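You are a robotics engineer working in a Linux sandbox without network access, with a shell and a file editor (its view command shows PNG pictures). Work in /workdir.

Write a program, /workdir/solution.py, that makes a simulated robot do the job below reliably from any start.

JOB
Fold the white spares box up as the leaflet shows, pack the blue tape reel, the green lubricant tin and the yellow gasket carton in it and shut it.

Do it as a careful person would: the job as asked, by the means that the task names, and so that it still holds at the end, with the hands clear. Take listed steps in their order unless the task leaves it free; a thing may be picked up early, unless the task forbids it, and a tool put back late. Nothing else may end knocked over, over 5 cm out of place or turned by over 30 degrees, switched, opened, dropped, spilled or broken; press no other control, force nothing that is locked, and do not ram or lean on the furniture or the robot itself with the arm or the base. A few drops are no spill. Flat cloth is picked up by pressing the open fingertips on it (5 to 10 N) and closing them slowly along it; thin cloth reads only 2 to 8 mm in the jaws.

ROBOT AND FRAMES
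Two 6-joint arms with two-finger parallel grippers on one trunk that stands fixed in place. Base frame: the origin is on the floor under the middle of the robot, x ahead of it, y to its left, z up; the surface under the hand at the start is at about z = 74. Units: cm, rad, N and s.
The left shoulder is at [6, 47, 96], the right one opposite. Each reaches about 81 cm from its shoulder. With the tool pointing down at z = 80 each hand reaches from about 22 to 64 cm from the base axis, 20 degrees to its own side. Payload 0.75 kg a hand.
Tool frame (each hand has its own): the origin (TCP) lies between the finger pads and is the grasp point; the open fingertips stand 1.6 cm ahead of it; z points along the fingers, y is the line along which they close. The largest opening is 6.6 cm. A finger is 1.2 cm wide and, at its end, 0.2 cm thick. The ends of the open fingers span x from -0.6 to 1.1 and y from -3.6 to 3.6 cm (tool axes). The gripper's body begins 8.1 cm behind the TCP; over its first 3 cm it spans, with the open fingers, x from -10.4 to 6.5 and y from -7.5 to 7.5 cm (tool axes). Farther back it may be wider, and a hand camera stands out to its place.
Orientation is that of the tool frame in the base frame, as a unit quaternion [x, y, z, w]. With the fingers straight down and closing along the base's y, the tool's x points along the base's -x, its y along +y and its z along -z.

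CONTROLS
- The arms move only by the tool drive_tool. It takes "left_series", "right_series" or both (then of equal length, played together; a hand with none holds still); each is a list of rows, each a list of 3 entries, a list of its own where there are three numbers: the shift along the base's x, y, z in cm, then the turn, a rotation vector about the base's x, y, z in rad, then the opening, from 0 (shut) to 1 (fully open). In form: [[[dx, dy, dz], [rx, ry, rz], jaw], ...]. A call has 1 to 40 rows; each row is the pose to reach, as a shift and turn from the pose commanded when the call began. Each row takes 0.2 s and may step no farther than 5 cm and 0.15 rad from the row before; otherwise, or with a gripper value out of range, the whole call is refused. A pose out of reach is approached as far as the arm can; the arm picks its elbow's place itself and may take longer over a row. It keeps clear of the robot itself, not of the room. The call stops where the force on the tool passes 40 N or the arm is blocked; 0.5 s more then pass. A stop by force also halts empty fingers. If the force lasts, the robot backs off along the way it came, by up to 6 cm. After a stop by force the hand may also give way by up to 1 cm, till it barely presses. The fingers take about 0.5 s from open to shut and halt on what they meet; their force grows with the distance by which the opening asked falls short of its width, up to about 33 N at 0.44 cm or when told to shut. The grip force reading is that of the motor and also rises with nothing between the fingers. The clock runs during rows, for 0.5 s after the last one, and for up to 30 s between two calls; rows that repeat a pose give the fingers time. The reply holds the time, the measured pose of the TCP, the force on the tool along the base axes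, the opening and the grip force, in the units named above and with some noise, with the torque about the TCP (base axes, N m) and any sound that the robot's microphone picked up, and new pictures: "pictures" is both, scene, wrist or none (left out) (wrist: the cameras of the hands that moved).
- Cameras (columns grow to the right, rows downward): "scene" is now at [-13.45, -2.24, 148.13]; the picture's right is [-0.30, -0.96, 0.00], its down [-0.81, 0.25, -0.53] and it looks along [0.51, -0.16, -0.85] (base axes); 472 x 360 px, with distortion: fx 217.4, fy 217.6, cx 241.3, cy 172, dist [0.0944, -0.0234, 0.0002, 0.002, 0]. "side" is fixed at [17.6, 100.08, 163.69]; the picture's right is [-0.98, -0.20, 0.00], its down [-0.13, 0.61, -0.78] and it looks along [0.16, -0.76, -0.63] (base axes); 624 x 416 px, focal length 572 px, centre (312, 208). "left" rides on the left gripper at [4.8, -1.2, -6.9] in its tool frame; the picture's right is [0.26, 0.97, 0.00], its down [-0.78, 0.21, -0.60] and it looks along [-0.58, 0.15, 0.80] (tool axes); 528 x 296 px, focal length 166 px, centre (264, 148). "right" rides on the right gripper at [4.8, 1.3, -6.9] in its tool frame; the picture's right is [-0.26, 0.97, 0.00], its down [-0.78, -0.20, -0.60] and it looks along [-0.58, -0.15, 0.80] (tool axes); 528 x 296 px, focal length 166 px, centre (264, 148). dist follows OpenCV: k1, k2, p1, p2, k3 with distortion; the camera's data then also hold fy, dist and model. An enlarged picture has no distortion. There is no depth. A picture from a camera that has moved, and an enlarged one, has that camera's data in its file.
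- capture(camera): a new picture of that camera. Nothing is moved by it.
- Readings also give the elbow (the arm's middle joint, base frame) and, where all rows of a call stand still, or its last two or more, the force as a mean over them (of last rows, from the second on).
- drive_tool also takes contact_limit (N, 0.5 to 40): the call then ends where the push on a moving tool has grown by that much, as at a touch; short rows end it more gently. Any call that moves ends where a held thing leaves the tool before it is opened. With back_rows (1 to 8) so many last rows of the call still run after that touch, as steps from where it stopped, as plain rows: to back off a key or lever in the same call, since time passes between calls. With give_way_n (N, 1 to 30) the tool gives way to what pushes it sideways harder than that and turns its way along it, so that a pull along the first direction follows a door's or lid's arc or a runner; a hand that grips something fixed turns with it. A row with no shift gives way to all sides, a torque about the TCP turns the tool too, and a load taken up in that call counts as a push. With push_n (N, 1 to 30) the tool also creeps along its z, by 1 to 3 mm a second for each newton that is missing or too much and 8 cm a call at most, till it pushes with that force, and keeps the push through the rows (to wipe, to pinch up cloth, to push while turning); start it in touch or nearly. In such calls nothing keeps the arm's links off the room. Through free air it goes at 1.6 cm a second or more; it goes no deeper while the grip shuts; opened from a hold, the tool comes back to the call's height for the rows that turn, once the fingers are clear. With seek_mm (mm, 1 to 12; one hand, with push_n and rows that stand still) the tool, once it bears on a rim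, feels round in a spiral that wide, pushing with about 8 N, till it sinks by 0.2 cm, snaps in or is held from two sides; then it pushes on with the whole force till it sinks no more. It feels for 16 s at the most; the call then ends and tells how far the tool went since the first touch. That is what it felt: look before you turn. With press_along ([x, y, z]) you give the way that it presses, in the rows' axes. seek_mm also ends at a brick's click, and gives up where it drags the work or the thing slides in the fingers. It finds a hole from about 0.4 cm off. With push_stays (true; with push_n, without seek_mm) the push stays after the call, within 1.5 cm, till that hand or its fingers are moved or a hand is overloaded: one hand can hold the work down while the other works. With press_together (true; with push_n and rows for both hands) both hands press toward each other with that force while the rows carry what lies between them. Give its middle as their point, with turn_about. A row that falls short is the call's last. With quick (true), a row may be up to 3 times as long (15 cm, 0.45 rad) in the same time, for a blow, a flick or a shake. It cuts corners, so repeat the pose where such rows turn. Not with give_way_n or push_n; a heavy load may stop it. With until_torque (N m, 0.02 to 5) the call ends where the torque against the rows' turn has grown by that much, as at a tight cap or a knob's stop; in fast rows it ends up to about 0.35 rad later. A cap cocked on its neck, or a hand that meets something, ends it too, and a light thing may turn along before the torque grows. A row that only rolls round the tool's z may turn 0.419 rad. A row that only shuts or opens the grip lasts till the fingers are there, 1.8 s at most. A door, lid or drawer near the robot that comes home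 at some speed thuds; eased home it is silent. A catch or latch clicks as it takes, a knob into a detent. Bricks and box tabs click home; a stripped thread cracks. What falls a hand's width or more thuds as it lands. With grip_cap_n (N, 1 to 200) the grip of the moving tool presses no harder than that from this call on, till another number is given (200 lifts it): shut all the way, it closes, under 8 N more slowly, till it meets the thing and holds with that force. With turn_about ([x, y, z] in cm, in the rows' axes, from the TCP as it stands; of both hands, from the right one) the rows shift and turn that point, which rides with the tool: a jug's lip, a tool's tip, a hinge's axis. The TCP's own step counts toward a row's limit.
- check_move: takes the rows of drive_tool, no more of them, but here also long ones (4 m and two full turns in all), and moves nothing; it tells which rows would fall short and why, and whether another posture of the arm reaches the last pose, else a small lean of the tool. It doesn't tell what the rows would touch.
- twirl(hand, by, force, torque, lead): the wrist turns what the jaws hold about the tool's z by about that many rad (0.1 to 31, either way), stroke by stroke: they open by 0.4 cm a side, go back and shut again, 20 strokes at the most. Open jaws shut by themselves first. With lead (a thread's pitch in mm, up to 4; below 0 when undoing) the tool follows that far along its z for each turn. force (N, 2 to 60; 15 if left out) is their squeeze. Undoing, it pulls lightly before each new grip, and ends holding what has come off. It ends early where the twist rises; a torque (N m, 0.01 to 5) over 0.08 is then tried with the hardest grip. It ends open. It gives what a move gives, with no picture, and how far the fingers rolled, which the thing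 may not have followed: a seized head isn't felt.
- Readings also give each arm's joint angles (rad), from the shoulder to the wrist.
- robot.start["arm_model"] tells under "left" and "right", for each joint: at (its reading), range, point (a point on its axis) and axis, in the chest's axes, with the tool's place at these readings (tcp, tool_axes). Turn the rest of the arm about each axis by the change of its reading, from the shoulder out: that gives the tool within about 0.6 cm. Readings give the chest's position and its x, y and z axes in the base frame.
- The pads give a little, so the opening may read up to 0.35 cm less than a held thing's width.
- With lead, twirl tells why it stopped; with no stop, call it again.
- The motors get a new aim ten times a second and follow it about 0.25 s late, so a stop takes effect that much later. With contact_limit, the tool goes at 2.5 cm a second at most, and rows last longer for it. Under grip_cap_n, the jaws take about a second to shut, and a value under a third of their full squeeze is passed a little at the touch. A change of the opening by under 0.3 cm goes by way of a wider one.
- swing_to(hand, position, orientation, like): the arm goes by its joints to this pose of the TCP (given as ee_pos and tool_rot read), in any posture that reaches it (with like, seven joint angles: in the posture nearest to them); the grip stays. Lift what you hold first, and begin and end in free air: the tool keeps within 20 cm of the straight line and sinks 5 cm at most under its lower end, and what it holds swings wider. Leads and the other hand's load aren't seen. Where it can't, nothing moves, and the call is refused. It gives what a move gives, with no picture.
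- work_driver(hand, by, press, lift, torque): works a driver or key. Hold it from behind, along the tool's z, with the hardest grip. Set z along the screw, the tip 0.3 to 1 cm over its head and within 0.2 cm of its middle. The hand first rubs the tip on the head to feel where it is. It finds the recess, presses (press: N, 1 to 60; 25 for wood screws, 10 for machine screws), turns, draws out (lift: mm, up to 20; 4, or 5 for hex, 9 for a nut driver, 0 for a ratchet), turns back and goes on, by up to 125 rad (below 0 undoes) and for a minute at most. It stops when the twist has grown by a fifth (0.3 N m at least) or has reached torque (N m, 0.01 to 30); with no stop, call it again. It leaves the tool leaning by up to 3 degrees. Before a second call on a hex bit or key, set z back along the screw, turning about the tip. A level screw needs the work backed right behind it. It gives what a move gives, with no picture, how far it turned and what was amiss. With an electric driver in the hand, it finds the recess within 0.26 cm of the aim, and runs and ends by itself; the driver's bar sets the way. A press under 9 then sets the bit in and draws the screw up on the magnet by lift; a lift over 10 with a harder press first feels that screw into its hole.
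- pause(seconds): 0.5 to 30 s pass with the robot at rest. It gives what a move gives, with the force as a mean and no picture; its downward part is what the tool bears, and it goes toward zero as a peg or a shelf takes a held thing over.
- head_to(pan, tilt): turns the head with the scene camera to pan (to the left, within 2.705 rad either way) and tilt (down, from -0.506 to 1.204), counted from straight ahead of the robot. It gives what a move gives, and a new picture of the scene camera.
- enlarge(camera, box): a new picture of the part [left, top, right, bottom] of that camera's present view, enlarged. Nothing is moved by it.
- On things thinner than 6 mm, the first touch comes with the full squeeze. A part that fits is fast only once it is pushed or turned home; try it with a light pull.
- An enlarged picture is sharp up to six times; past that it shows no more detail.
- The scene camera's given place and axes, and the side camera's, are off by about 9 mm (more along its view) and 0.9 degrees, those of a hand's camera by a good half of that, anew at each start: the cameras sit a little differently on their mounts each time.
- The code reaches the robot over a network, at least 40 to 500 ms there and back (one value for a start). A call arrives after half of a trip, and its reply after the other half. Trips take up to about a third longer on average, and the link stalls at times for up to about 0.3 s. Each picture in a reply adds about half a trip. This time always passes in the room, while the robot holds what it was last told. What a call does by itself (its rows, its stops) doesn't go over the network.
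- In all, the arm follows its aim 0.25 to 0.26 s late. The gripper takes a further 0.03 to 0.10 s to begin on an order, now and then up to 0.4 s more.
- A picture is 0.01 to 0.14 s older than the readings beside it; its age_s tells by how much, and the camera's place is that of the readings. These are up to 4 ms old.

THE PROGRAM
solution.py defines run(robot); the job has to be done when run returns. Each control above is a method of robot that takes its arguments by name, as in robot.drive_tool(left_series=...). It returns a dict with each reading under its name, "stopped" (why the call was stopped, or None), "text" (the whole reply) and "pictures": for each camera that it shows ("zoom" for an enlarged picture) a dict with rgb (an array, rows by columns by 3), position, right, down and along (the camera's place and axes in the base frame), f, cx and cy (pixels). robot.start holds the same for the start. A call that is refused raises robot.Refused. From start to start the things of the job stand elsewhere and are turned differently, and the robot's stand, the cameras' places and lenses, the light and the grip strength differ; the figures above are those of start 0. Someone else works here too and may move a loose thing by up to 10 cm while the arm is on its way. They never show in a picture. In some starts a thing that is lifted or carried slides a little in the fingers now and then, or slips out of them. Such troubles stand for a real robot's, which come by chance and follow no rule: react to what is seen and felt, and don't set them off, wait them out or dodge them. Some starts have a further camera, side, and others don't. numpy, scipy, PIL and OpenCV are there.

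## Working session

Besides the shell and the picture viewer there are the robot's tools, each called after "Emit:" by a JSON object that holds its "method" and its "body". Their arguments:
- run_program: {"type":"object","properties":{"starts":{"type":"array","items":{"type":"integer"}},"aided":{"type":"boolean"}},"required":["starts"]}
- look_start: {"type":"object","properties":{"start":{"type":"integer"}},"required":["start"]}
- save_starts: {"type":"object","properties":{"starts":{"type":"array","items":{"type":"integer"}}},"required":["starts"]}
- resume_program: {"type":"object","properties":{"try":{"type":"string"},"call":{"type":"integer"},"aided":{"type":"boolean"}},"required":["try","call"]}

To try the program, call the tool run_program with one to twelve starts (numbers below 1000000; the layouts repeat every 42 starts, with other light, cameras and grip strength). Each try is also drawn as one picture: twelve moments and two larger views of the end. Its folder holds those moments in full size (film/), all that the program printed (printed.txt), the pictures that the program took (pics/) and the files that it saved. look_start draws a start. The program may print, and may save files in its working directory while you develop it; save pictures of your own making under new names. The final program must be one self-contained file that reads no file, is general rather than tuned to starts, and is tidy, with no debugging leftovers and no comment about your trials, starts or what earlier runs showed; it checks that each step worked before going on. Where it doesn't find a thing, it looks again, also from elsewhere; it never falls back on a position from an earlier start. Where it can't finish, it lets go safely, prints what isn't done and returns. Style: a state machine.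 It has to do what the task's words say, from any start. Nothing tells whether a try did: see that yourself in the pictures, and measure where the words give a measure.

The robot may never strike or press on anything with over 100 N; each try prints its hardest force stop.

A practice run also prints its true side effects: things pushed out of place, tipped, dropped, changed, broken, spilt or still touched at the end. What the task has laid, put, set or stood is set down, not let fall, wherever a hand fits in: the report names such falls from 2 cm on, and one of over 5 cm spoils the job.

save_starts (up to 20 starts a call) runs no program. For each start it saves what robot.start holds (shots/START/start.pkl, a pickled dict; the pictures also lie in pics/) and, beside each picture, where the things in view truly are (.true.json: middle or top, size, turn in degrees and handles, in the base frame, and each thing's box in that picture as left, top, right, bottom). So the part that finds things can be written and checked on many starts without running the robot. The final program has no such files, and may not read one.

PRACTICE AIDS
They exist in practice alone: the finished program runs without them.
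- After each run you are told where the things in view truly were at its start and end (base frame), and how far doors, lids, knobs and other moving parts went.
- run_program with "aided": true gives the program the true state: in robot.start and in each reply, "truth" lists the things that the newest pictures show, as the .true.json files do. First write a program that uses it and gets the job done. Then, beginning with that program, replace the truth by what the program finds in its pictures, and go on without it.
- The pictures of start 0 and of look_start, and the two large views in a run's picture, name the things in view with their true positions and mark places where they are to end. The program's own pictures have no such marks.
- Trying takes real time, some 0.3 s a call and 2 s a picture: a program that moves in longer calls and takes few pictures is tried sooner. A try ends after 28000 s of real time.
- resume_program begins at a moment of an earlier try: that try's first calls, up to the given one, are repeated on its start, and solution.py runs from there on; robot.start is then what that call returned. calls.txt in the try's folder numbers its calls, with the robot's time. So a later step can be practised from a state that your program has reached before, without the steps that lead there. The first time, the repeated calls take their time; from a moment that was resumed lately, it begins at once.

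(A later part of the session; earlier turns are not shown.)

```bash
cd /workdir; for r in 6 28 25; do echo "=== $r"; awk '/== close/{k++} k==1' runs/094_start$r/log.txt | sed -E 's/\(\[([0-9.]+), ([-0-9.]+),[^)]*\)/\2/' | cut -c1-150 | sed -n 4,17p; done
```

```text
=== 6
   travel via 1 0.0 -0.3
[12.6 11.6] [12.3 11.6] [12.3 11.6] [ 1.  1. -6.]   see 1020 0.1 lid 2 flap 49
[ 8.9 13.1] [ 9.  13.1] [ 9. 13.] [-0.  2. -2.]   see 1022 0.1 lid 4 flap 49
[ 5.6 13.4] [ 5.5 13.5] [ 5.5 13.5] [-4.  4. -0.]   see 1024 0.1 lid 6 flap 49
[ 4.3 12.8] [ 4.  12.9] [ 4.  12.9] [-5.  5.  2.]   see 1026 0.1 back 91 lid 13 flap 49
[ 3.  11.9] [ 3. 12.] [ 4.5 10.7] [-2.  2.  5.]   see 1028 0.1 back 91 lid 21 flap 49
[3.  9.4] [3.2 9.3] [8.1 4.9] [1. 1. 5.]   see 1030 0.1 back 91 lid 30 flap 48
[3.  7.3] [3.2 7.4] [8.1 3. ] [1. 1. 6.]   see 1032 0.1 back 91 lid 44 flap 48
[1.6 8. ] [2.8 6.9] [7.7 2.7] [-10.  14.   7.]   see 1034 0.1 earBR 95 earBL 95 back 91 lid 51 flap 47
 l [-0.1   1.26  7.63] [-0.07  6.13  3.22] goal [-0.    3.7   5.32] F [-3.  3.  3.] w 6.57 ff 0.2
   see 1037 -2.1 earBR 92 earBL 90 back 90 lid 39 flap 48
 l [0.01 1.04 7.25] [0.03 5.93 2.76] goal [-0.    3.71  4.67] F [-5.  3.  5.] w 6.64 ff 0.6
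   see 1039 -2.1 back 91 lid 45 flap 48
Could not shut the lid: FORCED retry
=== 28
   travel via 1 0.1 -0.2
[12.5 11.7] [12.3 11.9] [12.3 11.9] [-1.  1. -4.]   see 849 0.0 lid 2 flap 49
[ 8.8 13.1] [ 8.7 13. ] [ 8.7 13. ] [-4.  4.  1.]   see 851 0.0 lid 4 flap 49
[ 5.6 13.4] [ 5.6 13.4] [ 5.6 13.4] [-4.  5.  1.]   see 853 0.0 lid 5 flap 49
[ 4.3 12.8] [ 4.1 13. ] [ 4.1 13. ] [-4.  4.  3.]   see 855 0.0 lid 13 flap 49
[ 3.  11.9] [ 3. 12.] [ 4.5 10.6] [-1.  2.  4.]   see 857 0.0 back 91 lid 22 flap 49
[3.  9.4] [2.9 9.4] [7.8 5. ] [ 1. -1.  5.]   see 859 0.0 top 84 inner 95 back 91 lid 33 flap 49
[3.  7.3] [3.2 7.4] [8.1 3. ] [ 1. -1.  7.]   see 861 0.0 back 91 lid 44 flap 49
[1.6 8. ] [2.8 7.1] [7.7 2.9] [-6. 10.  4.]   see 863 0.0 back 91 lid 51 flap 48
 l [-0.05  1.07  7.62] [-0.03  5.97  3.22] goal [-0.01  3.7   5.32] F [-4.  4.  4.] w 6.58 ff 0.0
   see 866 -2.3 earBR 94 earBL 94 back 91 lid 40 flap 48
 l [0.01 0.88 7.22] [0.08 5.74 2.74] goal [-0.    3.71  4.67] F [ 0. -1.  5.] w 6.61 ff 0.4
   see 868 -2.4 back 91 lid 46 flap 48
Could not shut the lid: FORCED retry
=== 25
   travel via 1 -0.0 -0.3
[12.6 11.6] [12.5 11.8] [12.5 11.8] [-0.  1. -4.]   see 995 1.5 lid 2 flap 48
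[ 8.9 13.1] [ 8.9 13.1] [ 8.9 13.1] [-4.  3.  0.]   see 997 1.5 lid 4 flap 48
[ 5.6 13.4] [ 5.5 13.3] [ 5.5 13.3] [-4.  4.  1.]   see 999 1.5 lid 6 flap 48
[ 4.3 12.8] [ 4.1 12.8] [ 4.1 12.8] [-5.  5.  2.]   see 1001 1.5 back 91 lid 13 flap 48
[ 3.  11.9] [ 3.1 12. ] [ 4.6 10.7] [1. 2. 4.]   see 1003 1.5 back 91 lid 21 flap 48
[3.  9.4] [3.  9.3] [7.9 4.9] [0. 2. 3.]   see 1005 1.5 top 83 inner 96 back 91 lid 33 flap 48
[3.  7.3] [3.1 7.4] [8. 3.] [-1.  0.  6.]   see 1007 1.5 back 91 lid 44 flap 48
[1.6 8. ] [2.2 7.4] [7.2 3.1] [-4.  6.  3.]   see 1009 1.5 back 91 lid 52 flap 48
 l [-0.03  1.18  7.68] [-0.01  6.02  3.25] goal [-0.    3.7   5.32] F [-2.  4.  4.] w 6.56 ff 0.1
   see 1012 0.0 back 91 lid 46 flap 48
 l [-0.12  1.04  7.18] [-0.11  5.91  2.71] goal [-0.01  3.71  4.67] F [-3.  3.  5.] w 6.61 ff 0.6
   see 1014 0.0 back 91 lid 51 flap 48
 l [0.02 1.1  7.31] [0.04 6.01 2.88] goal [0.   3.7  4.67] F [-2.  6. 12.] w 6.61 ff 0.6
```

```bash
cd /workdir; f(){ sed -E 's/\(\[([0-9.]+), ([-0-9.]+),[^)]*\)/\2/; s/ goal \[[^]]*\]//; s/ w [0-9.]+ ff.*//; s/(top|inner|earB.|wing.) [0-9]+ //g' | tr -s ' ' | tr -d '\n' | sed -E 's/ (l \[|\[[0-9. ]+\] \[[-0-9. ]+\] \[[-0-9. ]+\] \[)/\n\1/g'; }; awk '/== close/{k++} k==1' runs/094_start35/log.txt | sed -n '11,200p' | f | cut -c1-170; echo; echo 25; awk '/== close/{k++} k==1' runs/094_start25/log.txt | sed -n '17,60p' | f | cut -c1-170; echo; echo 13; awk '/== close/{k++} k==2' runs/094_start13/log.txt | sed -n '8,40p' | f | cut -c1-170; cat src/track.py
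```

```text
[3. 7.3] [3.1 7.4] [8. 3.] [-2. 1. 7.] see 1323 0.2 back 91 lid 46 flap 49[1.6 8. ] [2.9 7.1] [7.9 2.9] [-9. 14. 6.] see 1325 0.2 back 91 lid 50 flap 48
l [0.04 1.34 7.58] [-0. 6.21 3.14] F [-2. 4. 4.] see 1328 -1.5 back 91 lid 44 flap 48
l [0.04 0.93 7.15] [0.08 5.81 2.72] F [-4. 4. 5.] see 1330 -1.5 back 91 lid 52 flap 48
l [0.32 1.09 7.52] [0.32 5.94 3.06] F [ 1. 3. 13.] r [ 0.44 -6.18 8.18] F [ 0. -9. 1.] see 1336 -1.8 back 88 lid 49 flap 97
l [0.31 1.09 7.2 ] [0.3 5.94 2.75] F [ 1. 4. 15.] r [ 0.19 -5.76 7.1 ] F [ 3. -9. -0.] see 1338 -1.8 back 85 lid 56 flap 108
l [-0.03 1.17 6.87] [-0.06 6.07 2.46] F [ 4. 1. 11.] r [-0.94 -4.6 7.1 ] F [ -2. -10. 0.] see 1340 -1.8 back 81 lid 65 flap 140
l [-0.14 1.37 6.7 ] [-0.12 6.28 2.31] F [ 4. -2. 9.] r [-1.31 -4.05 7.07] F [-5. -9. 1.] see 1342 -1.8 back 80 lid 64 flap 142
l [-0.2 1.31 6.64] [-0.19 6.22 2.25] F [ 4. -1. 5.] r [-0.46 -4.4 6.87] F [-5. -7. 2.] see 1344 -1.7 back 79 lid 64 flap 137
l [-0.19 0.99 6.51] [-0.2 5.87 2.08] F [-2. 1. 15.] r [ 0.34 -4.84 5.89] F [-4. -6. 2.] see 1346 -1.7 back 80 lid 65 flap 136
l [-0.16 0.87 6.37] [-0.09 5.71 1.9 ] F [-3. 1. 16.] r [ 0.31 -4.82 5.62] F [ 1. -1. 1.] see 1348 -1.7 back 82 lid 66 flap 138
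l [-0.11 0.99 5.98] [-0.13 5.9 1.59] F [-2. 2. 17.] r [ 0.17 -5.33 4.89] F [ 1. -3. 0.] see 1350 -1.6 back 83 lid 69 flap 134
l [-0.13 1.04 5.9 ] [-0.08 5.92 1.47] F [-2. -0. 19.] r [ 0.1 -5.18 4.95] F [ 2. -3. -1.] see 1352 -1.6 back 83 lid 69 flap 135
l [-0.14 1.06 5.91] [-0.09 5.92 1.46] F [-5. 0. 21.] r [-0.02 -5.33 4.87] F [ 1. -5. -4.] see 1354 -1.5 back 83 lid 70 flap 133
l [-0.09 1.09 5.81] [-0.04 5.96 1.36] F [-6. 2. 26.] r [-0. -5.38 4.82] F [-2. -7. -3.] see 1356 -1.5 back 84 lid 71 flap 133
l [-0.05 1.17 5.8 ] [-0.04 6.05 1.35] F [-9. 7. 31.] r [ 0.03 -5.23 4.86] F [ -3. -14. -1.] see 1358 -1.4 back 84 lid 73 flap 134
l [0.14 1.26 5.77] [0.18 6.13 1.32] F [-10. 10. 34.] r [ 0.23 -5.17 4.83] F [ -1. -14. -1.] see 1360 -1.4 back 85 lid 76 flap 134 see 1362 -1.4 back 86 lid 82 flap 126 tr

25

l [0.02 1.1 7.31] [0.04 6.01 2.88] F [-2. 6. 12.] r [ 0.62 -6.35 7.97] F [ 3. -10. -0.] see 1020 -0.1 back 91 lid 49 flap 89
l [-0.07 1.02 7.01] [-0.07 5.92 2.57] F [-2. 3. 12.] r [-1.31 -4.97 7.15] F [-0. -9. -2.] see 1022 -0.3 back 91 lid 51 flap 128
l [-0.03 1.39 6.57] [-0.07 6.34 2.19] F [-5. 4. 9.] r [-1.96 -4.31 7.25] F [-3. -6. 2.] see 1024 -0.3 back 82 lid 66 flap 133
l [-0.04 1.32 6.7 ] [-0.04 6.24 2.29] F [ 3. -1. 2.] r [-0.16 -4.56 7.02] F [-3. -7. 2.] see 1026 -0.3 back 80 lid 64 flap 130
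l [0.05 1.28 6.9 ] [0.07 6.19 2.47] F [ 3. -1. 2.] r [ 0.03 -4.75 6.87] F [-3. -6. 0.] see 1028 -0.3 back 79 lid 63 flap 125
l [0.14 1.16 6.69] [0.12 6.07 2.26] F [-0. 1. 8.] r [ 0.22 -4.72 6.46] F [-4. -6. 4.] see 1030 -0.2 back 79 lid 64 flap 127
l [0.16 1.17 6.46] [0.12 6.05 2. ] F [ 0. -0. 9.] r [ 0.16 -4.78 5.8 ] F [-1. -4. 2.] see 1032 -0.2 back 80 lid 65 flap 129
l [0.15 1.04 6.42] [0.19 5.91 1.96] F [ 2. -1. 11.] r [ 0.03 -4.97 5.47] F [ 1. -1. 2.] see 1034 -0.1 back 81 lid 66 flap 128
l [0.09 1.42 6. ] [0.08 6.35 1.6 ] F [ 0. -2. 12.] r [-0.06 -5.11 5.22] F [ 1. -1. 2.] see 1036 -0.1 back 82 lid 66 flap 127
l [0.08 0.99 5.95] [0.08 5.88 1.5 ] F [ 2. -1. 13.] r [-0.14 -5.18 4.86] F [-2. -7. 2.] see 1038 -0.1 back 82 lid 67 flap 131
l [0.04 1. 5.94] [0.05 5.88 1.47] F [ 1. -0. 16.] r [-0.16 -5.01 4.84] F [-1. -7. -0.] see 1040 0.0 back 83 lid 68 flap 134
l [0.1 1.08 5.92] [0.12 5.96 1.46] F [-1. 0. 19.] r [-0.04 -4.9 4.96] F [-1. -4. -3.] see 1042 0.0 back 83 lid 68 flap 134
l [0.16 1.11 5.97] [0.13 6. 1.51] F [-1. 1. 23.] r [-0.05 -4.83 4.98] F [-0. -4. -4.] see 1044 0.0 back 83 lid 68 flap 134 see 1046 0.6 back 87 lid 96 flap 84
l [-0.38 1.87 4.29] [-0.3 6.79 0.02] F [-3. 1. 20.] see 1048 0.7 back 87 lid 96 flap 83 travel via 1 -0.9 -1.2 track False 0.61

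13
[ 3. 11.9] [ 2.9 11.7] [ 4.5 10.4] [-4. 4. 4.] see 803 -1.1 back 81 lid 36 flap 48[3. 9.4] [2.9 9.5] [7.8 5.1] [0. 0. 3.] see 805 -1.2 back 86 lid 39 flap 48[3. 7.3] [3.2
l [0.21 1.23 7.72] [0.23 6.13 3.28] F [-3. 4. 4.] see 812 -2.7 back 91 lid 44 flap 48
l [0.03 1.05 7.37] [0.01 5.92 2.9 ] F [2. 0. 5.] see 814 -2.8 back 91 lid 47 flap 48
l [0.27 1.21 7.56] [0.25 6.08 3.1 ] F [-4. 8. 13.] r [ 0.34 -6.23 9.49] F [ 7. -5. 2.] see 820 -3.0 back 90 lid 42 flap 89
l [-0.25 0.92 7.25] [-0.24 5.8 2.8 ] F [-0. 5. 13.] r [-0.39 -5.68 7.81] F [ 2. -9. -0.] see 822 -3.1 back 89 lid 49 flap 112
l [-0.25 0.96 7.2 ] [-0.22 5.87 2.77] F [-2. 3. 13.] r [-0.53 -4.67 7.37] F [ 2. -8. -0.] see 824 -3.1 back 87 lid 53 flap 129
l [-0.26 1.05 7.06] [-0.22 5.98 2.66] F [-3. 3. 14.] r [-0.78 -4.54 7.13] F [-1. -9. -2.] see 826 -3.0 back 85 lid 56 flap 130
l [-0.21 1.11 7.06] [-0.17 6.03 2.65] F [-1. 2. 13.] r [-0.65 -4.29 7.15] F [-2. -5. -1.] see 828 -3.0 back 85 lid 56 flap 134
l [-0.15 1.08 6.78] [-0.12 5.98 2.34] F [-1. 1. 13.] r [-0.66 -4.33 6.66] F [-0. -0. -1.] see 830 -3.0 back 82 lid 63 flap 136
l [-0.08 1. 6.54] [-0.05 5.9 2.11] F [-5. 2. 13.] r [-0. -4.69 6.25] F [-1. -1. 1.] see 832 -3.0 back 82 lid 67 flap 132
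l [0.4 1.94 5.37] [0.26 6.9 1. ] F [0. 1. 7.] r [ 0.44 -5.15 5.54] F [ 1. -1. 2.] see 834 -1.5 back 86 lid 82 flap 109 see 836 -1.2 back 86 lid 86 flap 91


# ---------------------------------------------------------------- following the box
RANGES = {'side': (-2, 106), 'earB': (-56, 118), 'earF': (-56, 118), 'fron': (-2, 94), 'top': (-2, 102), 'inne': (-2, 108),
          'back': (-2, 94), 'lid': (-10, 100), 'wing': (-2, 116), 'flap': (-2, 98)}
EDGE_ODDS = np.array([[0.3, 4.0], [0.45, 3.0], [0.75, 1.6]])      # by kind of edge: if none is seen, and more for a clear one
SLIDING = (3, 3, 1e-3, 1e-5, 1e-5, 0.1)


class Sight:
    """What one picture says about the box: its edges, and a map of the table that tells card (+) from wood (-)."""

    def __init__(self, view, clutter):
        self.view, view.wood_edge = view, clutter.wood_edge
        self.near_clutter = clutter.low < 0.5
        self.chart()

    def chart(self):
        view, points = self.view, map_points(TABLE)
        px = view.project(points)
        light, brown, hidden = (view.sample(image, px) for image in (view.light - view.white, view.brown - view.tint, view.hidden))
        grey = np.clip((0.3 - brown) / 0.1, -1, 1)
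        card = np.where(points[..., 1] > view.wood_edge + 1, grey, np.minimum(grey, np.clip((light + 0.3) / 0.1, -0.1, 1)))
        ahead = (points - view.eye) @ view.R[:, 2] > 2
        self.card = (card * (view.inside(px) & ahead & (hidden < 0.5) & ~self.near_clutter)).astype(np.float32)

    def shape(self, box):
        """The cells of the map that the box hides."""
        mask = np.zeros(self.card.shape, np.uint8)
        for name, (R, t) in panel_frames(box.angles).items():
            corners = np.c_[PANELS[name][3], np.full(len(PANELS[name][3]), CARD / 2)] @ R.T + t
            cells = map_cells(self.view.on_table(box.world(corners)))[:, ::-1]
            cv2.fillPoly(mask, [np.round(16 * cells).astype(np.int32)], 1, shift=4)
        return mask

    def place(self, box, turns, within):
        """The box slid by up to so many cm and turned by one of the turns so that it covers most card, and that area."""
        best, far = (-np.inf, None), int(within / MAP_STEP)
        card = np.pad(self.card, far)
        for by in turns:
            there = box.at(*box.spot + [0, 0, by, 0])
            mask = self.shape(there)
            j, i, width, height = cv2.boundingRect(mask)
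            area = cv2.matchTemplate(card[i:i + height + 2 * far, j:j + width + 2 * far], mask[i:i + height, j:j + width].astype(np.float32), cv2.TM_CCORR)
            cell = np.unravel_index(np.argmax(area), area.shape)
            there.origin[:2] += (np.array(cell) - far) * MAP_STEP
            best = max(best, (area[cell] * MAP_STEP ** 2, there), key=lambda b: b[0])
        return best

    def support(self, box, panels=ALL_PANELS, spread=1.0):
        """The log of the odds that the picture shows the box like this."""
        _, _, px, normal, kind = visible_edges(box, self.view, panels)
        score, offset = edge_scores(self.view, px, normal, kind, int(2 * spread) + 2)
        clear = (score * np.exp(-0.5 * (offset / spread) ** 2)).max(1)
        return np.log(EDGE_ODDS[kind, 0] + EDGE_ODDS[kind, 1] * clear).sum() + 1.5 * MAP_STEP ** 2 * self.card[self.shape(box) > 0].sum()


def track(box, sights, outcomes, loose, wide=False):
    """The box as the sights show it, the head's first, and the share of its edges found.

    The outcomes are the sets of angles that are expected; the loose creases may have given a little."""
    scene, unsure = sights[0], [h for h in HINGES if any(h in outcome for outcome in outcomes)]
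    guesses = [box.copy().bend(outcome) for outcome in outcomes] + [box]
    if box.angles['back'] > 20:
        guesses.append(box.at(*box.spot[:3], 0 if box.angles['tilt'] else box.angles['back']))
    turns, within = (np.arange(-180, 180, 5), 24) if wide else (np.arange(-16, 17, 4), 11)
    _, found = max((scene.place(guess, turns, within) for guess in guesses), key=lambda b: b[0])
    steady = np.all([found.moved_by(h) == 0 for h in unsure] + [ALL_PANELS], 0)
    giving = {h: 3.0 for h in loose if h not in unsure}
    fit(found, [scene.view], SLIDING, giving, reach=1.2, rounds=9, panels=steady)
    used = [scene]
    for sight in sights[1:]:
        share, count, _ = fit(found.copy(), [sight.view], reach=2.0, rounds=11, panels=steady)
        if share > 0.5 and count > 30:
            sight.chart()
            used.append(sight)

    def odds(trial, panels=ALL_PANELS, spread=1.0):
        surprise = sum(min(3.0, *(((trial.angles[h] - guess.angles[h]) / 8) ** 2 / 2 for guess in guesses)) for h in unsure)
        return sum(sight.support(trial, panels, spread) for sight in used) - surprise

    def scanned(trial):
        for hinge in unsure * min(2, len(unsure)):
            trials = [trial] + [trial.copy().bend({hinge: a}) for a in np.arange(*RANGES[hinge[:4]], 4.0)]
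            trial = max(trials, key=lambda t: odds(t, trial.moved_by(hinge) != 0, 1.4))
        return trial

    starts = sorted((found.copy().bend({h: guess.angles[h] for h in unsure}) for guess in guesses), key=lambda t: -odds(t, spread=2.5))
    trials = [scanned(start) for start in starts[:1 + (len(unsure) > 1)]]
    shares = [fit(trial, [sight.view for sight in used], SLIDING, {**giving, **dict.fromkeys(unsure, 5.0)}, 0.5, 9)[0] for trial in trials]
    return max(zip(trials, shares), key=lambda pair: odds(pair[0]))
```

```bash
cd /workdir; for r in 6 14 17 26 28 33 13; do echo -n "$r: "; awk '/FORCED/{k=1} k' runs/094_start$r/log.txt | grep track | head -6 | awk '{printf "%s ",$3}'; echo; done; ls runs/094_start6/pics | sort -n | awk -F_ '$1>=1040 && $1<1056' | grep png | tr '\n' ' '; ls tools; sed -n 1,30p tools/mont.py; grep -n "^def \|^class \|    def " src/vision.py
```

```text
6: 0.14 0.13 0.31 0.1 0.13 0.3 
14: 0.11 0.1 0.3 0.19 0.17 0.32 
17: 0.22 0.24 0.41 0.22 0.26 0.41 
26: 0.16 0.15 0.39 0.17 0.15 0.38 
28: 0.33 0.27 0.26 0.27 0.27 0.27 
33: 0.14 0.19 0.3 0.18 0.13 0.28 
13: 0.57 0.58 
1047_right.png 1049_zoom.png 1051_right.png bad.py
data.py
dev.py
feas.py
lifts.py
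ml.sh
mock.py
mont.py
ms.sh
p.sh
rolls.py
shw.py
trk.py
zm.sh
import sys
from PIL import Image
out=sys.argv[1]; n=int(sys.argv[2]); sc=float(sys.argv[3]); fs=sys.argv[4:]
ims=[Image.open(f).convert('RGB') for f in fs]
ims=[m.resize((int(m.size[0]*sc),int(m.size[1]*sc)),Image.LANCZOS) for m in ims]
W=max(m.size[0] for m in ims);H=max(m.size[1] for m in ims)
o=Image.new('RGB',(W*n,H*((len(ims)+n-1)//n)))
for i,m in enumerate(ims): o.paste(m,((i%n)*W,(i//n)*H))
o.save(out)
6:def mirror(points):
10:def both(points):
40:def lineage(name):
44:def panel_frames(angles):
57:def folded(angles, name, u, v, w=CARD / 2):
62:def _half_planes(name):
73:def _outline_samples(spacing=0.5):
95:def ray_hits(turns, shifts, eye, points):
105:class View:
108:    def __init__(self, pic, slack=(1e-3, 1e-5), pivot=None):
127:    def hues(self):
134:    def pose(self):
138:    def project(self, points):
150:    def on_table(self, points):
155:    def over_wood(self, points):
158:    def sample(self, image, px):
164:    def inside(self, px, margin=2):
169:class Box:
172:    def __init__(self, origin, yaw, angles=None):
178:    def copy(self):
183:    def at(self, x, y, yaw, tilt=0.0):
188:    def spot(self):
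192:    def yaw(self):
195:    def world(self, p):
198:    def local(self, p):
201:    def bend(self, angles):
208:    def moved_by(self, hinge):
212:    def holds(self, place):
216:    def outline(self, **angles):
228:def visible_edges(box, view, panels=ALL_PANELS):
268:def edge_scores(view, px, normal, kind, far):
274:    def at(a, d):
277:    def ramp(a, low, high):
294:def fit(box, views, pose_slack=(1e-3, 1e-3, 1e-3, 1e-5, 1e-5, 1e-5), angle_slack=None, reach=1.5, rounds=14, panels=ALL_PANELS):
```

```bash
cd /workdir; cat tools/trk.py | head -40; ls runs/094_start6/pics | sort -n | tail -8 | tr '\n' ' '; grep -nE "^ *10(4[0-9]|5[0-2])\b" runs/094_start6/calls.txt | cut -c1-130; sed -n 105,125p src/vision.py; python3 tools/mont.py /tmp/m.png 3 0.8 runs/094_start6/pics/1047_right.png runs/094_start6/pics/1049_zoom.png runs/094_start6/pics/1051_right.png
```

```text
exec(open('/workdir/tools/data.py').read())
FR=[dict(front=0,top=0,inner=12),dict(front=22,top=30,inner=13),dict(front=52,top=55,inner=22),dict(front=52,top=56,inner=52),dict(front=89,top=79,inner=100)]
def outcomes(L):
    if 'outcomes' in L: return L['outcomes']
    u=L['unsure']; k=list(u)
    if not u: return []
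    if 'lid' in u: return [dict(back=87,lid=92,flap=86),dict(back=70,lid=35,flap=60)]
    if 'front' in u: return FR
    if 'back' in u: return [dict(back=43)]
    if k[0].startswith('ear'): return [{k[0]:86,k[1]:84}]
    if u[k[0]][1]<40: return [{k[0]:12}]
    if k[0].startswith('side'): return [{k[0]:92,'earB'+k[0][-1]:-38,'earF'+k[0][-1]:-38}]
    return [{k[0]:55 if k[0]=='flap' else 97}]
_cl={}
def clutter(run):
    if run not in _cl:
        import types
        m=sys.modules['sol']=types.ModuleType('sol'); m.__dict__.update(globals())
        c=ld(f'/workdir/runs/{run}/base.pkl')[0]
        if not hasattr(c,'wood_edge'): c.wood_edge={'0':-25,'9':-20,'10':-20,'23':-10}[run.split('start')[1]]
        _cl[run]=c
    return _cl[run]
def one(L,wrist=True):
    b,t=unpack(L['before']),unpack(L['true']); c=clutter(L['run'])
    views=[sview(L)]+(wviews(L) if wrist else [])
    for v in views[1:]: v.slack=(1.0,0.03); v.pivot=v.eye.copy()
    loose=[h for h in HINGES if b.angles[h]>5]
    got,share=track(b,[Sight(v,c) for v in views],outcomes(L),loose)
    return b,t,got,share,views
if __name__=='__main__':
    for run in sys.argv[2:]:
        for i,L in enumerate(dataset(run)):
            if not L['true']: continue
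            t0=time.time(); b,t,got,share,_=one(L,int(sys.argv[1])); e=got.spot-t.spot; e[2]=(e[2]+180)%360-180
            U_={h for o in outcomes(L) for h in o}
            print(run[-3:],i,f'{time.time()-t0:.1f}s {share:.2f}',e.round(1),' '.join(f'{h} {t.angles[h]:.0f}{got.angles[h]-t.angles[h]:+.0f}' for h in HINGES if h in U_ or abs(got.angles[h]-t.angles[h])>5),flush=True)
1233_zoom.json 1233_zoom.png 1234_zoom.json 1234_zoom.png 1235_zoom.json 1235_zoom.png 1236_zoom.json 1236_zoom.png 1040:1040 2181.8 s drive_tool
1041:1041 2182.9 s drive_tool
1042:1042 2183.9 s drive_tool
1043:1043 2184.8 s drive_tool
1044:1044 2186.1 s drive_tool
1045:1045 2188.1 s drive_tool
1046:1046 2189.6 s drive_tool
1047:1047 2191.6 s drive_tool
1048:1048 2191.8 s enlarge
1049:1049 2196.2 s drive_tool
1050:1050 2199.0 s drive_tool
1051:1051 2199.2 s enlarge
1052:1052 2199.6 s enlarge
class View:
    """A picture with its camera. A fit may move the camera about `pivot`, as far as `slack` (cm, rad) allows."""

    def __init__(self, pic, slack=(1e-3, 1e-5), pivot=None):
        self.rgb = np.asarray(pic['rgb'])
        self.R = Rot.from_matrix(np.c_[pic['right'], pic['down'], pic['along']]).as_matrix()
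        self.eye = np.array(pic['position'], float)
        self.f = np.array([pic['f'], pic.get('fy', pic['f'])])
        self.c = np.array([pic['cx'], pic['cy']]) - 0.5
        self.dist = pic.get('dist')
        self.slack, self.wood_edge = slack, -np.inf
        self.pivot = self.eye.copy() if pivot is None else np.array(pivot, float)
        self.twist = np.zeros(6)
        log = np.log(self.rgb.astype(np.float32) + 6)
        self.light = cv2.GaussianBlur((log[..., 1] + log[..., 2]) / 2, (0, 0), 0.7)
        self.brown = cv2.GaussianBlur(log[..., 0] - log[..., 2], (0, 0), 1.0)
        self.white = np.percentile(self.light[::2, ::2], 97)
        self.tint = np.median(self.brown[self.light > self.white - 0.35])
        robot = (self.light < self.white - np.where(self.brown < self.tint + 0.2, 1.0, 1.9)).astype(np.uint8)
        robot = cv2.morphologyEx(robot, cv2.MORPH_OPEN, np.ones((7, 7), np.uint8))
        self.hidden = cv2.dilate(robot, np.ones((5, 5), np.uint8)).astype(np.float32)
```

View /tmp/m.png

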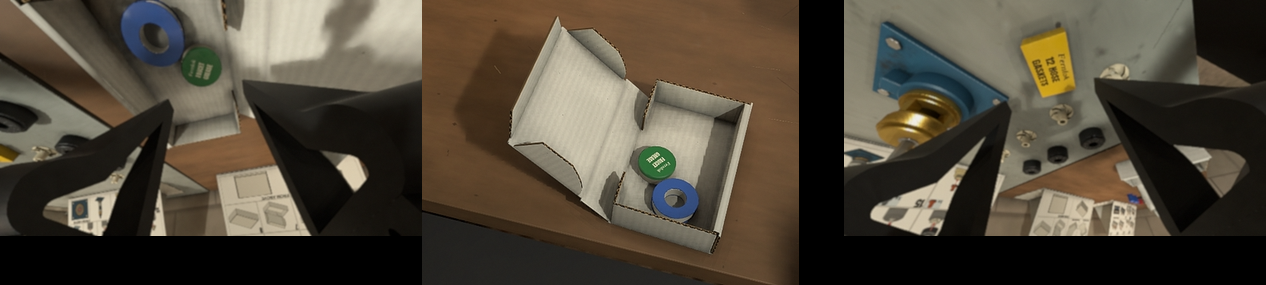

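```bash
cd /workdir; ls runs/094_start6/pics | grep png | sort -n | tail -12 | tr '\n' ' '; python3 tools/mont.py /tmp/m.png 3 0.8 $(for f in $(ls runs/094_start6/pics | grep png | sort -n | tail -9 | sed -n '1,3p;7,9p'); do echo runs/094_start6/pics/$f; done); cat tools/data.py | head -30; sed -n 196,226p src/vision.py
```

```text
1225_zoom.png 1226_zoom.png 1227_zoom.png 1228_zoom.png 1229_zoom.png 1230_zoom.png 1231_zoom.png 1232_zoom.png 1233_zoom.png 1234_zoom.png 1235_zoom.png 1236_zoom.png exec(open('/workdir/tools/dev.py').read())
import re
def loadpic(f):
    p=json.load(open(f[:-4]+'.json')); p=p.get('camera',p) if isinstance(p.get('camera'),dict) else p
    p['rgb']=cv2.imread(f)[...,::-1].copy(); return p
def unpack(t): return t and Box(t[0],t[1],t[2])
def looks(run):
    d='/workdir/runs/'+run
    return [(d,f) for f in sorted(glob.glob(d+'/look*.pkl'))]
def dataset(run):
    d='/workdir/runs/'+run
    calls=[int(l.split()[0]) for l in open(d+'/calls.txt') if 'enlarge' in l]
    zooms=sorted(int(os.path.basename(f).split('_')[0]) for f in glob.glob(d+'/pics/*_zoom.png'))
    calls=calls[-len(zooms):]; idx=dict(zip(calls,zooms)); out=[]
    for f in sorted(glob.glob(d+'/look*.pkl')):
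        L=ld(f); i=idx[L['n']+1]; L['zoom']=f'{d}/pics/{i:03d}_zoom.png'; L['run']=run
        L['wrist']=[p for p in (f'{d}/pics/{i+1:03d}_left.png',f'{d}/pics/{i+2:03d}_right.png') if os.path.exists(p)]
        out.append(L)
    return out
def sview(L,slack=(0.05,0.0005),f=None):
    c=Calibration(None,None,None); c.scene=L['scene']; return c.scene_view(loadpic(f or L['zoom']),slack)
_arms={}
def wviews(L):
    n=int(L['run'].split('start')[1])%42
    if n not in _arms: st=ld(f'/workdir/shots/{n}/start.pkl'); _arms[n]=[Arm(st,h) for h in HANDS]
    out=[]
    for a,(q,o,m),f in zip(_arms[n],L['arms'],L['wrist']):
        a.offsets,a.mount=o,m; out.append(a.view(loadpic(f),q))
    return out
        return np.asarray(p, float) @ self.R.T + self.origin

    def local(self, p):
        return (np.asarray(p, float) - self.origin) @ self.R

    def bend(self, angles):
        """Sets creases; a box that is tipped onto its lid stays on it."""
        self.angles.update(angles)
        if self.angles['tilt']:
            self.angles['tilt'] = self.angles['back'] or 0.1
        return self

    def moved_by(self, hinge):
        """For each panel, how it turns with this crease (1, 0 or -1)."""
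        return MOVED_BY[:, HINGES.index(hinge)] - 1.0 * (hinge == 'back' and self.angles['tilt'] != 0)

    def holds(self, place):
        """Whether this place lies over the base."""
        return bool(np.all(np.abs(self.local(place)[:2]) < [9.0, 5.8]))

    def outline(self, **angles):
        """Points along all edges and creases, in the base frame."""
        frames = panel_frames({**self.angles, **angles})
        points = SAMPLES[::2]
        R, t = (np.array([frames[n][i] for n in NAMES])[points[:, 0].astype(int)] for i in (0, 1))
        return self.world(np.einsum('nij,nj->ni', R, np.c_[points[:, 1:3], np.full(len(points), CARD / 2)]) + t)


ON_WOOD, TO_DARK, ON_CARD = range(3)       # what lies beyond an edge
ALL_PANELS = np.ones(len(NAMES), bool)
```

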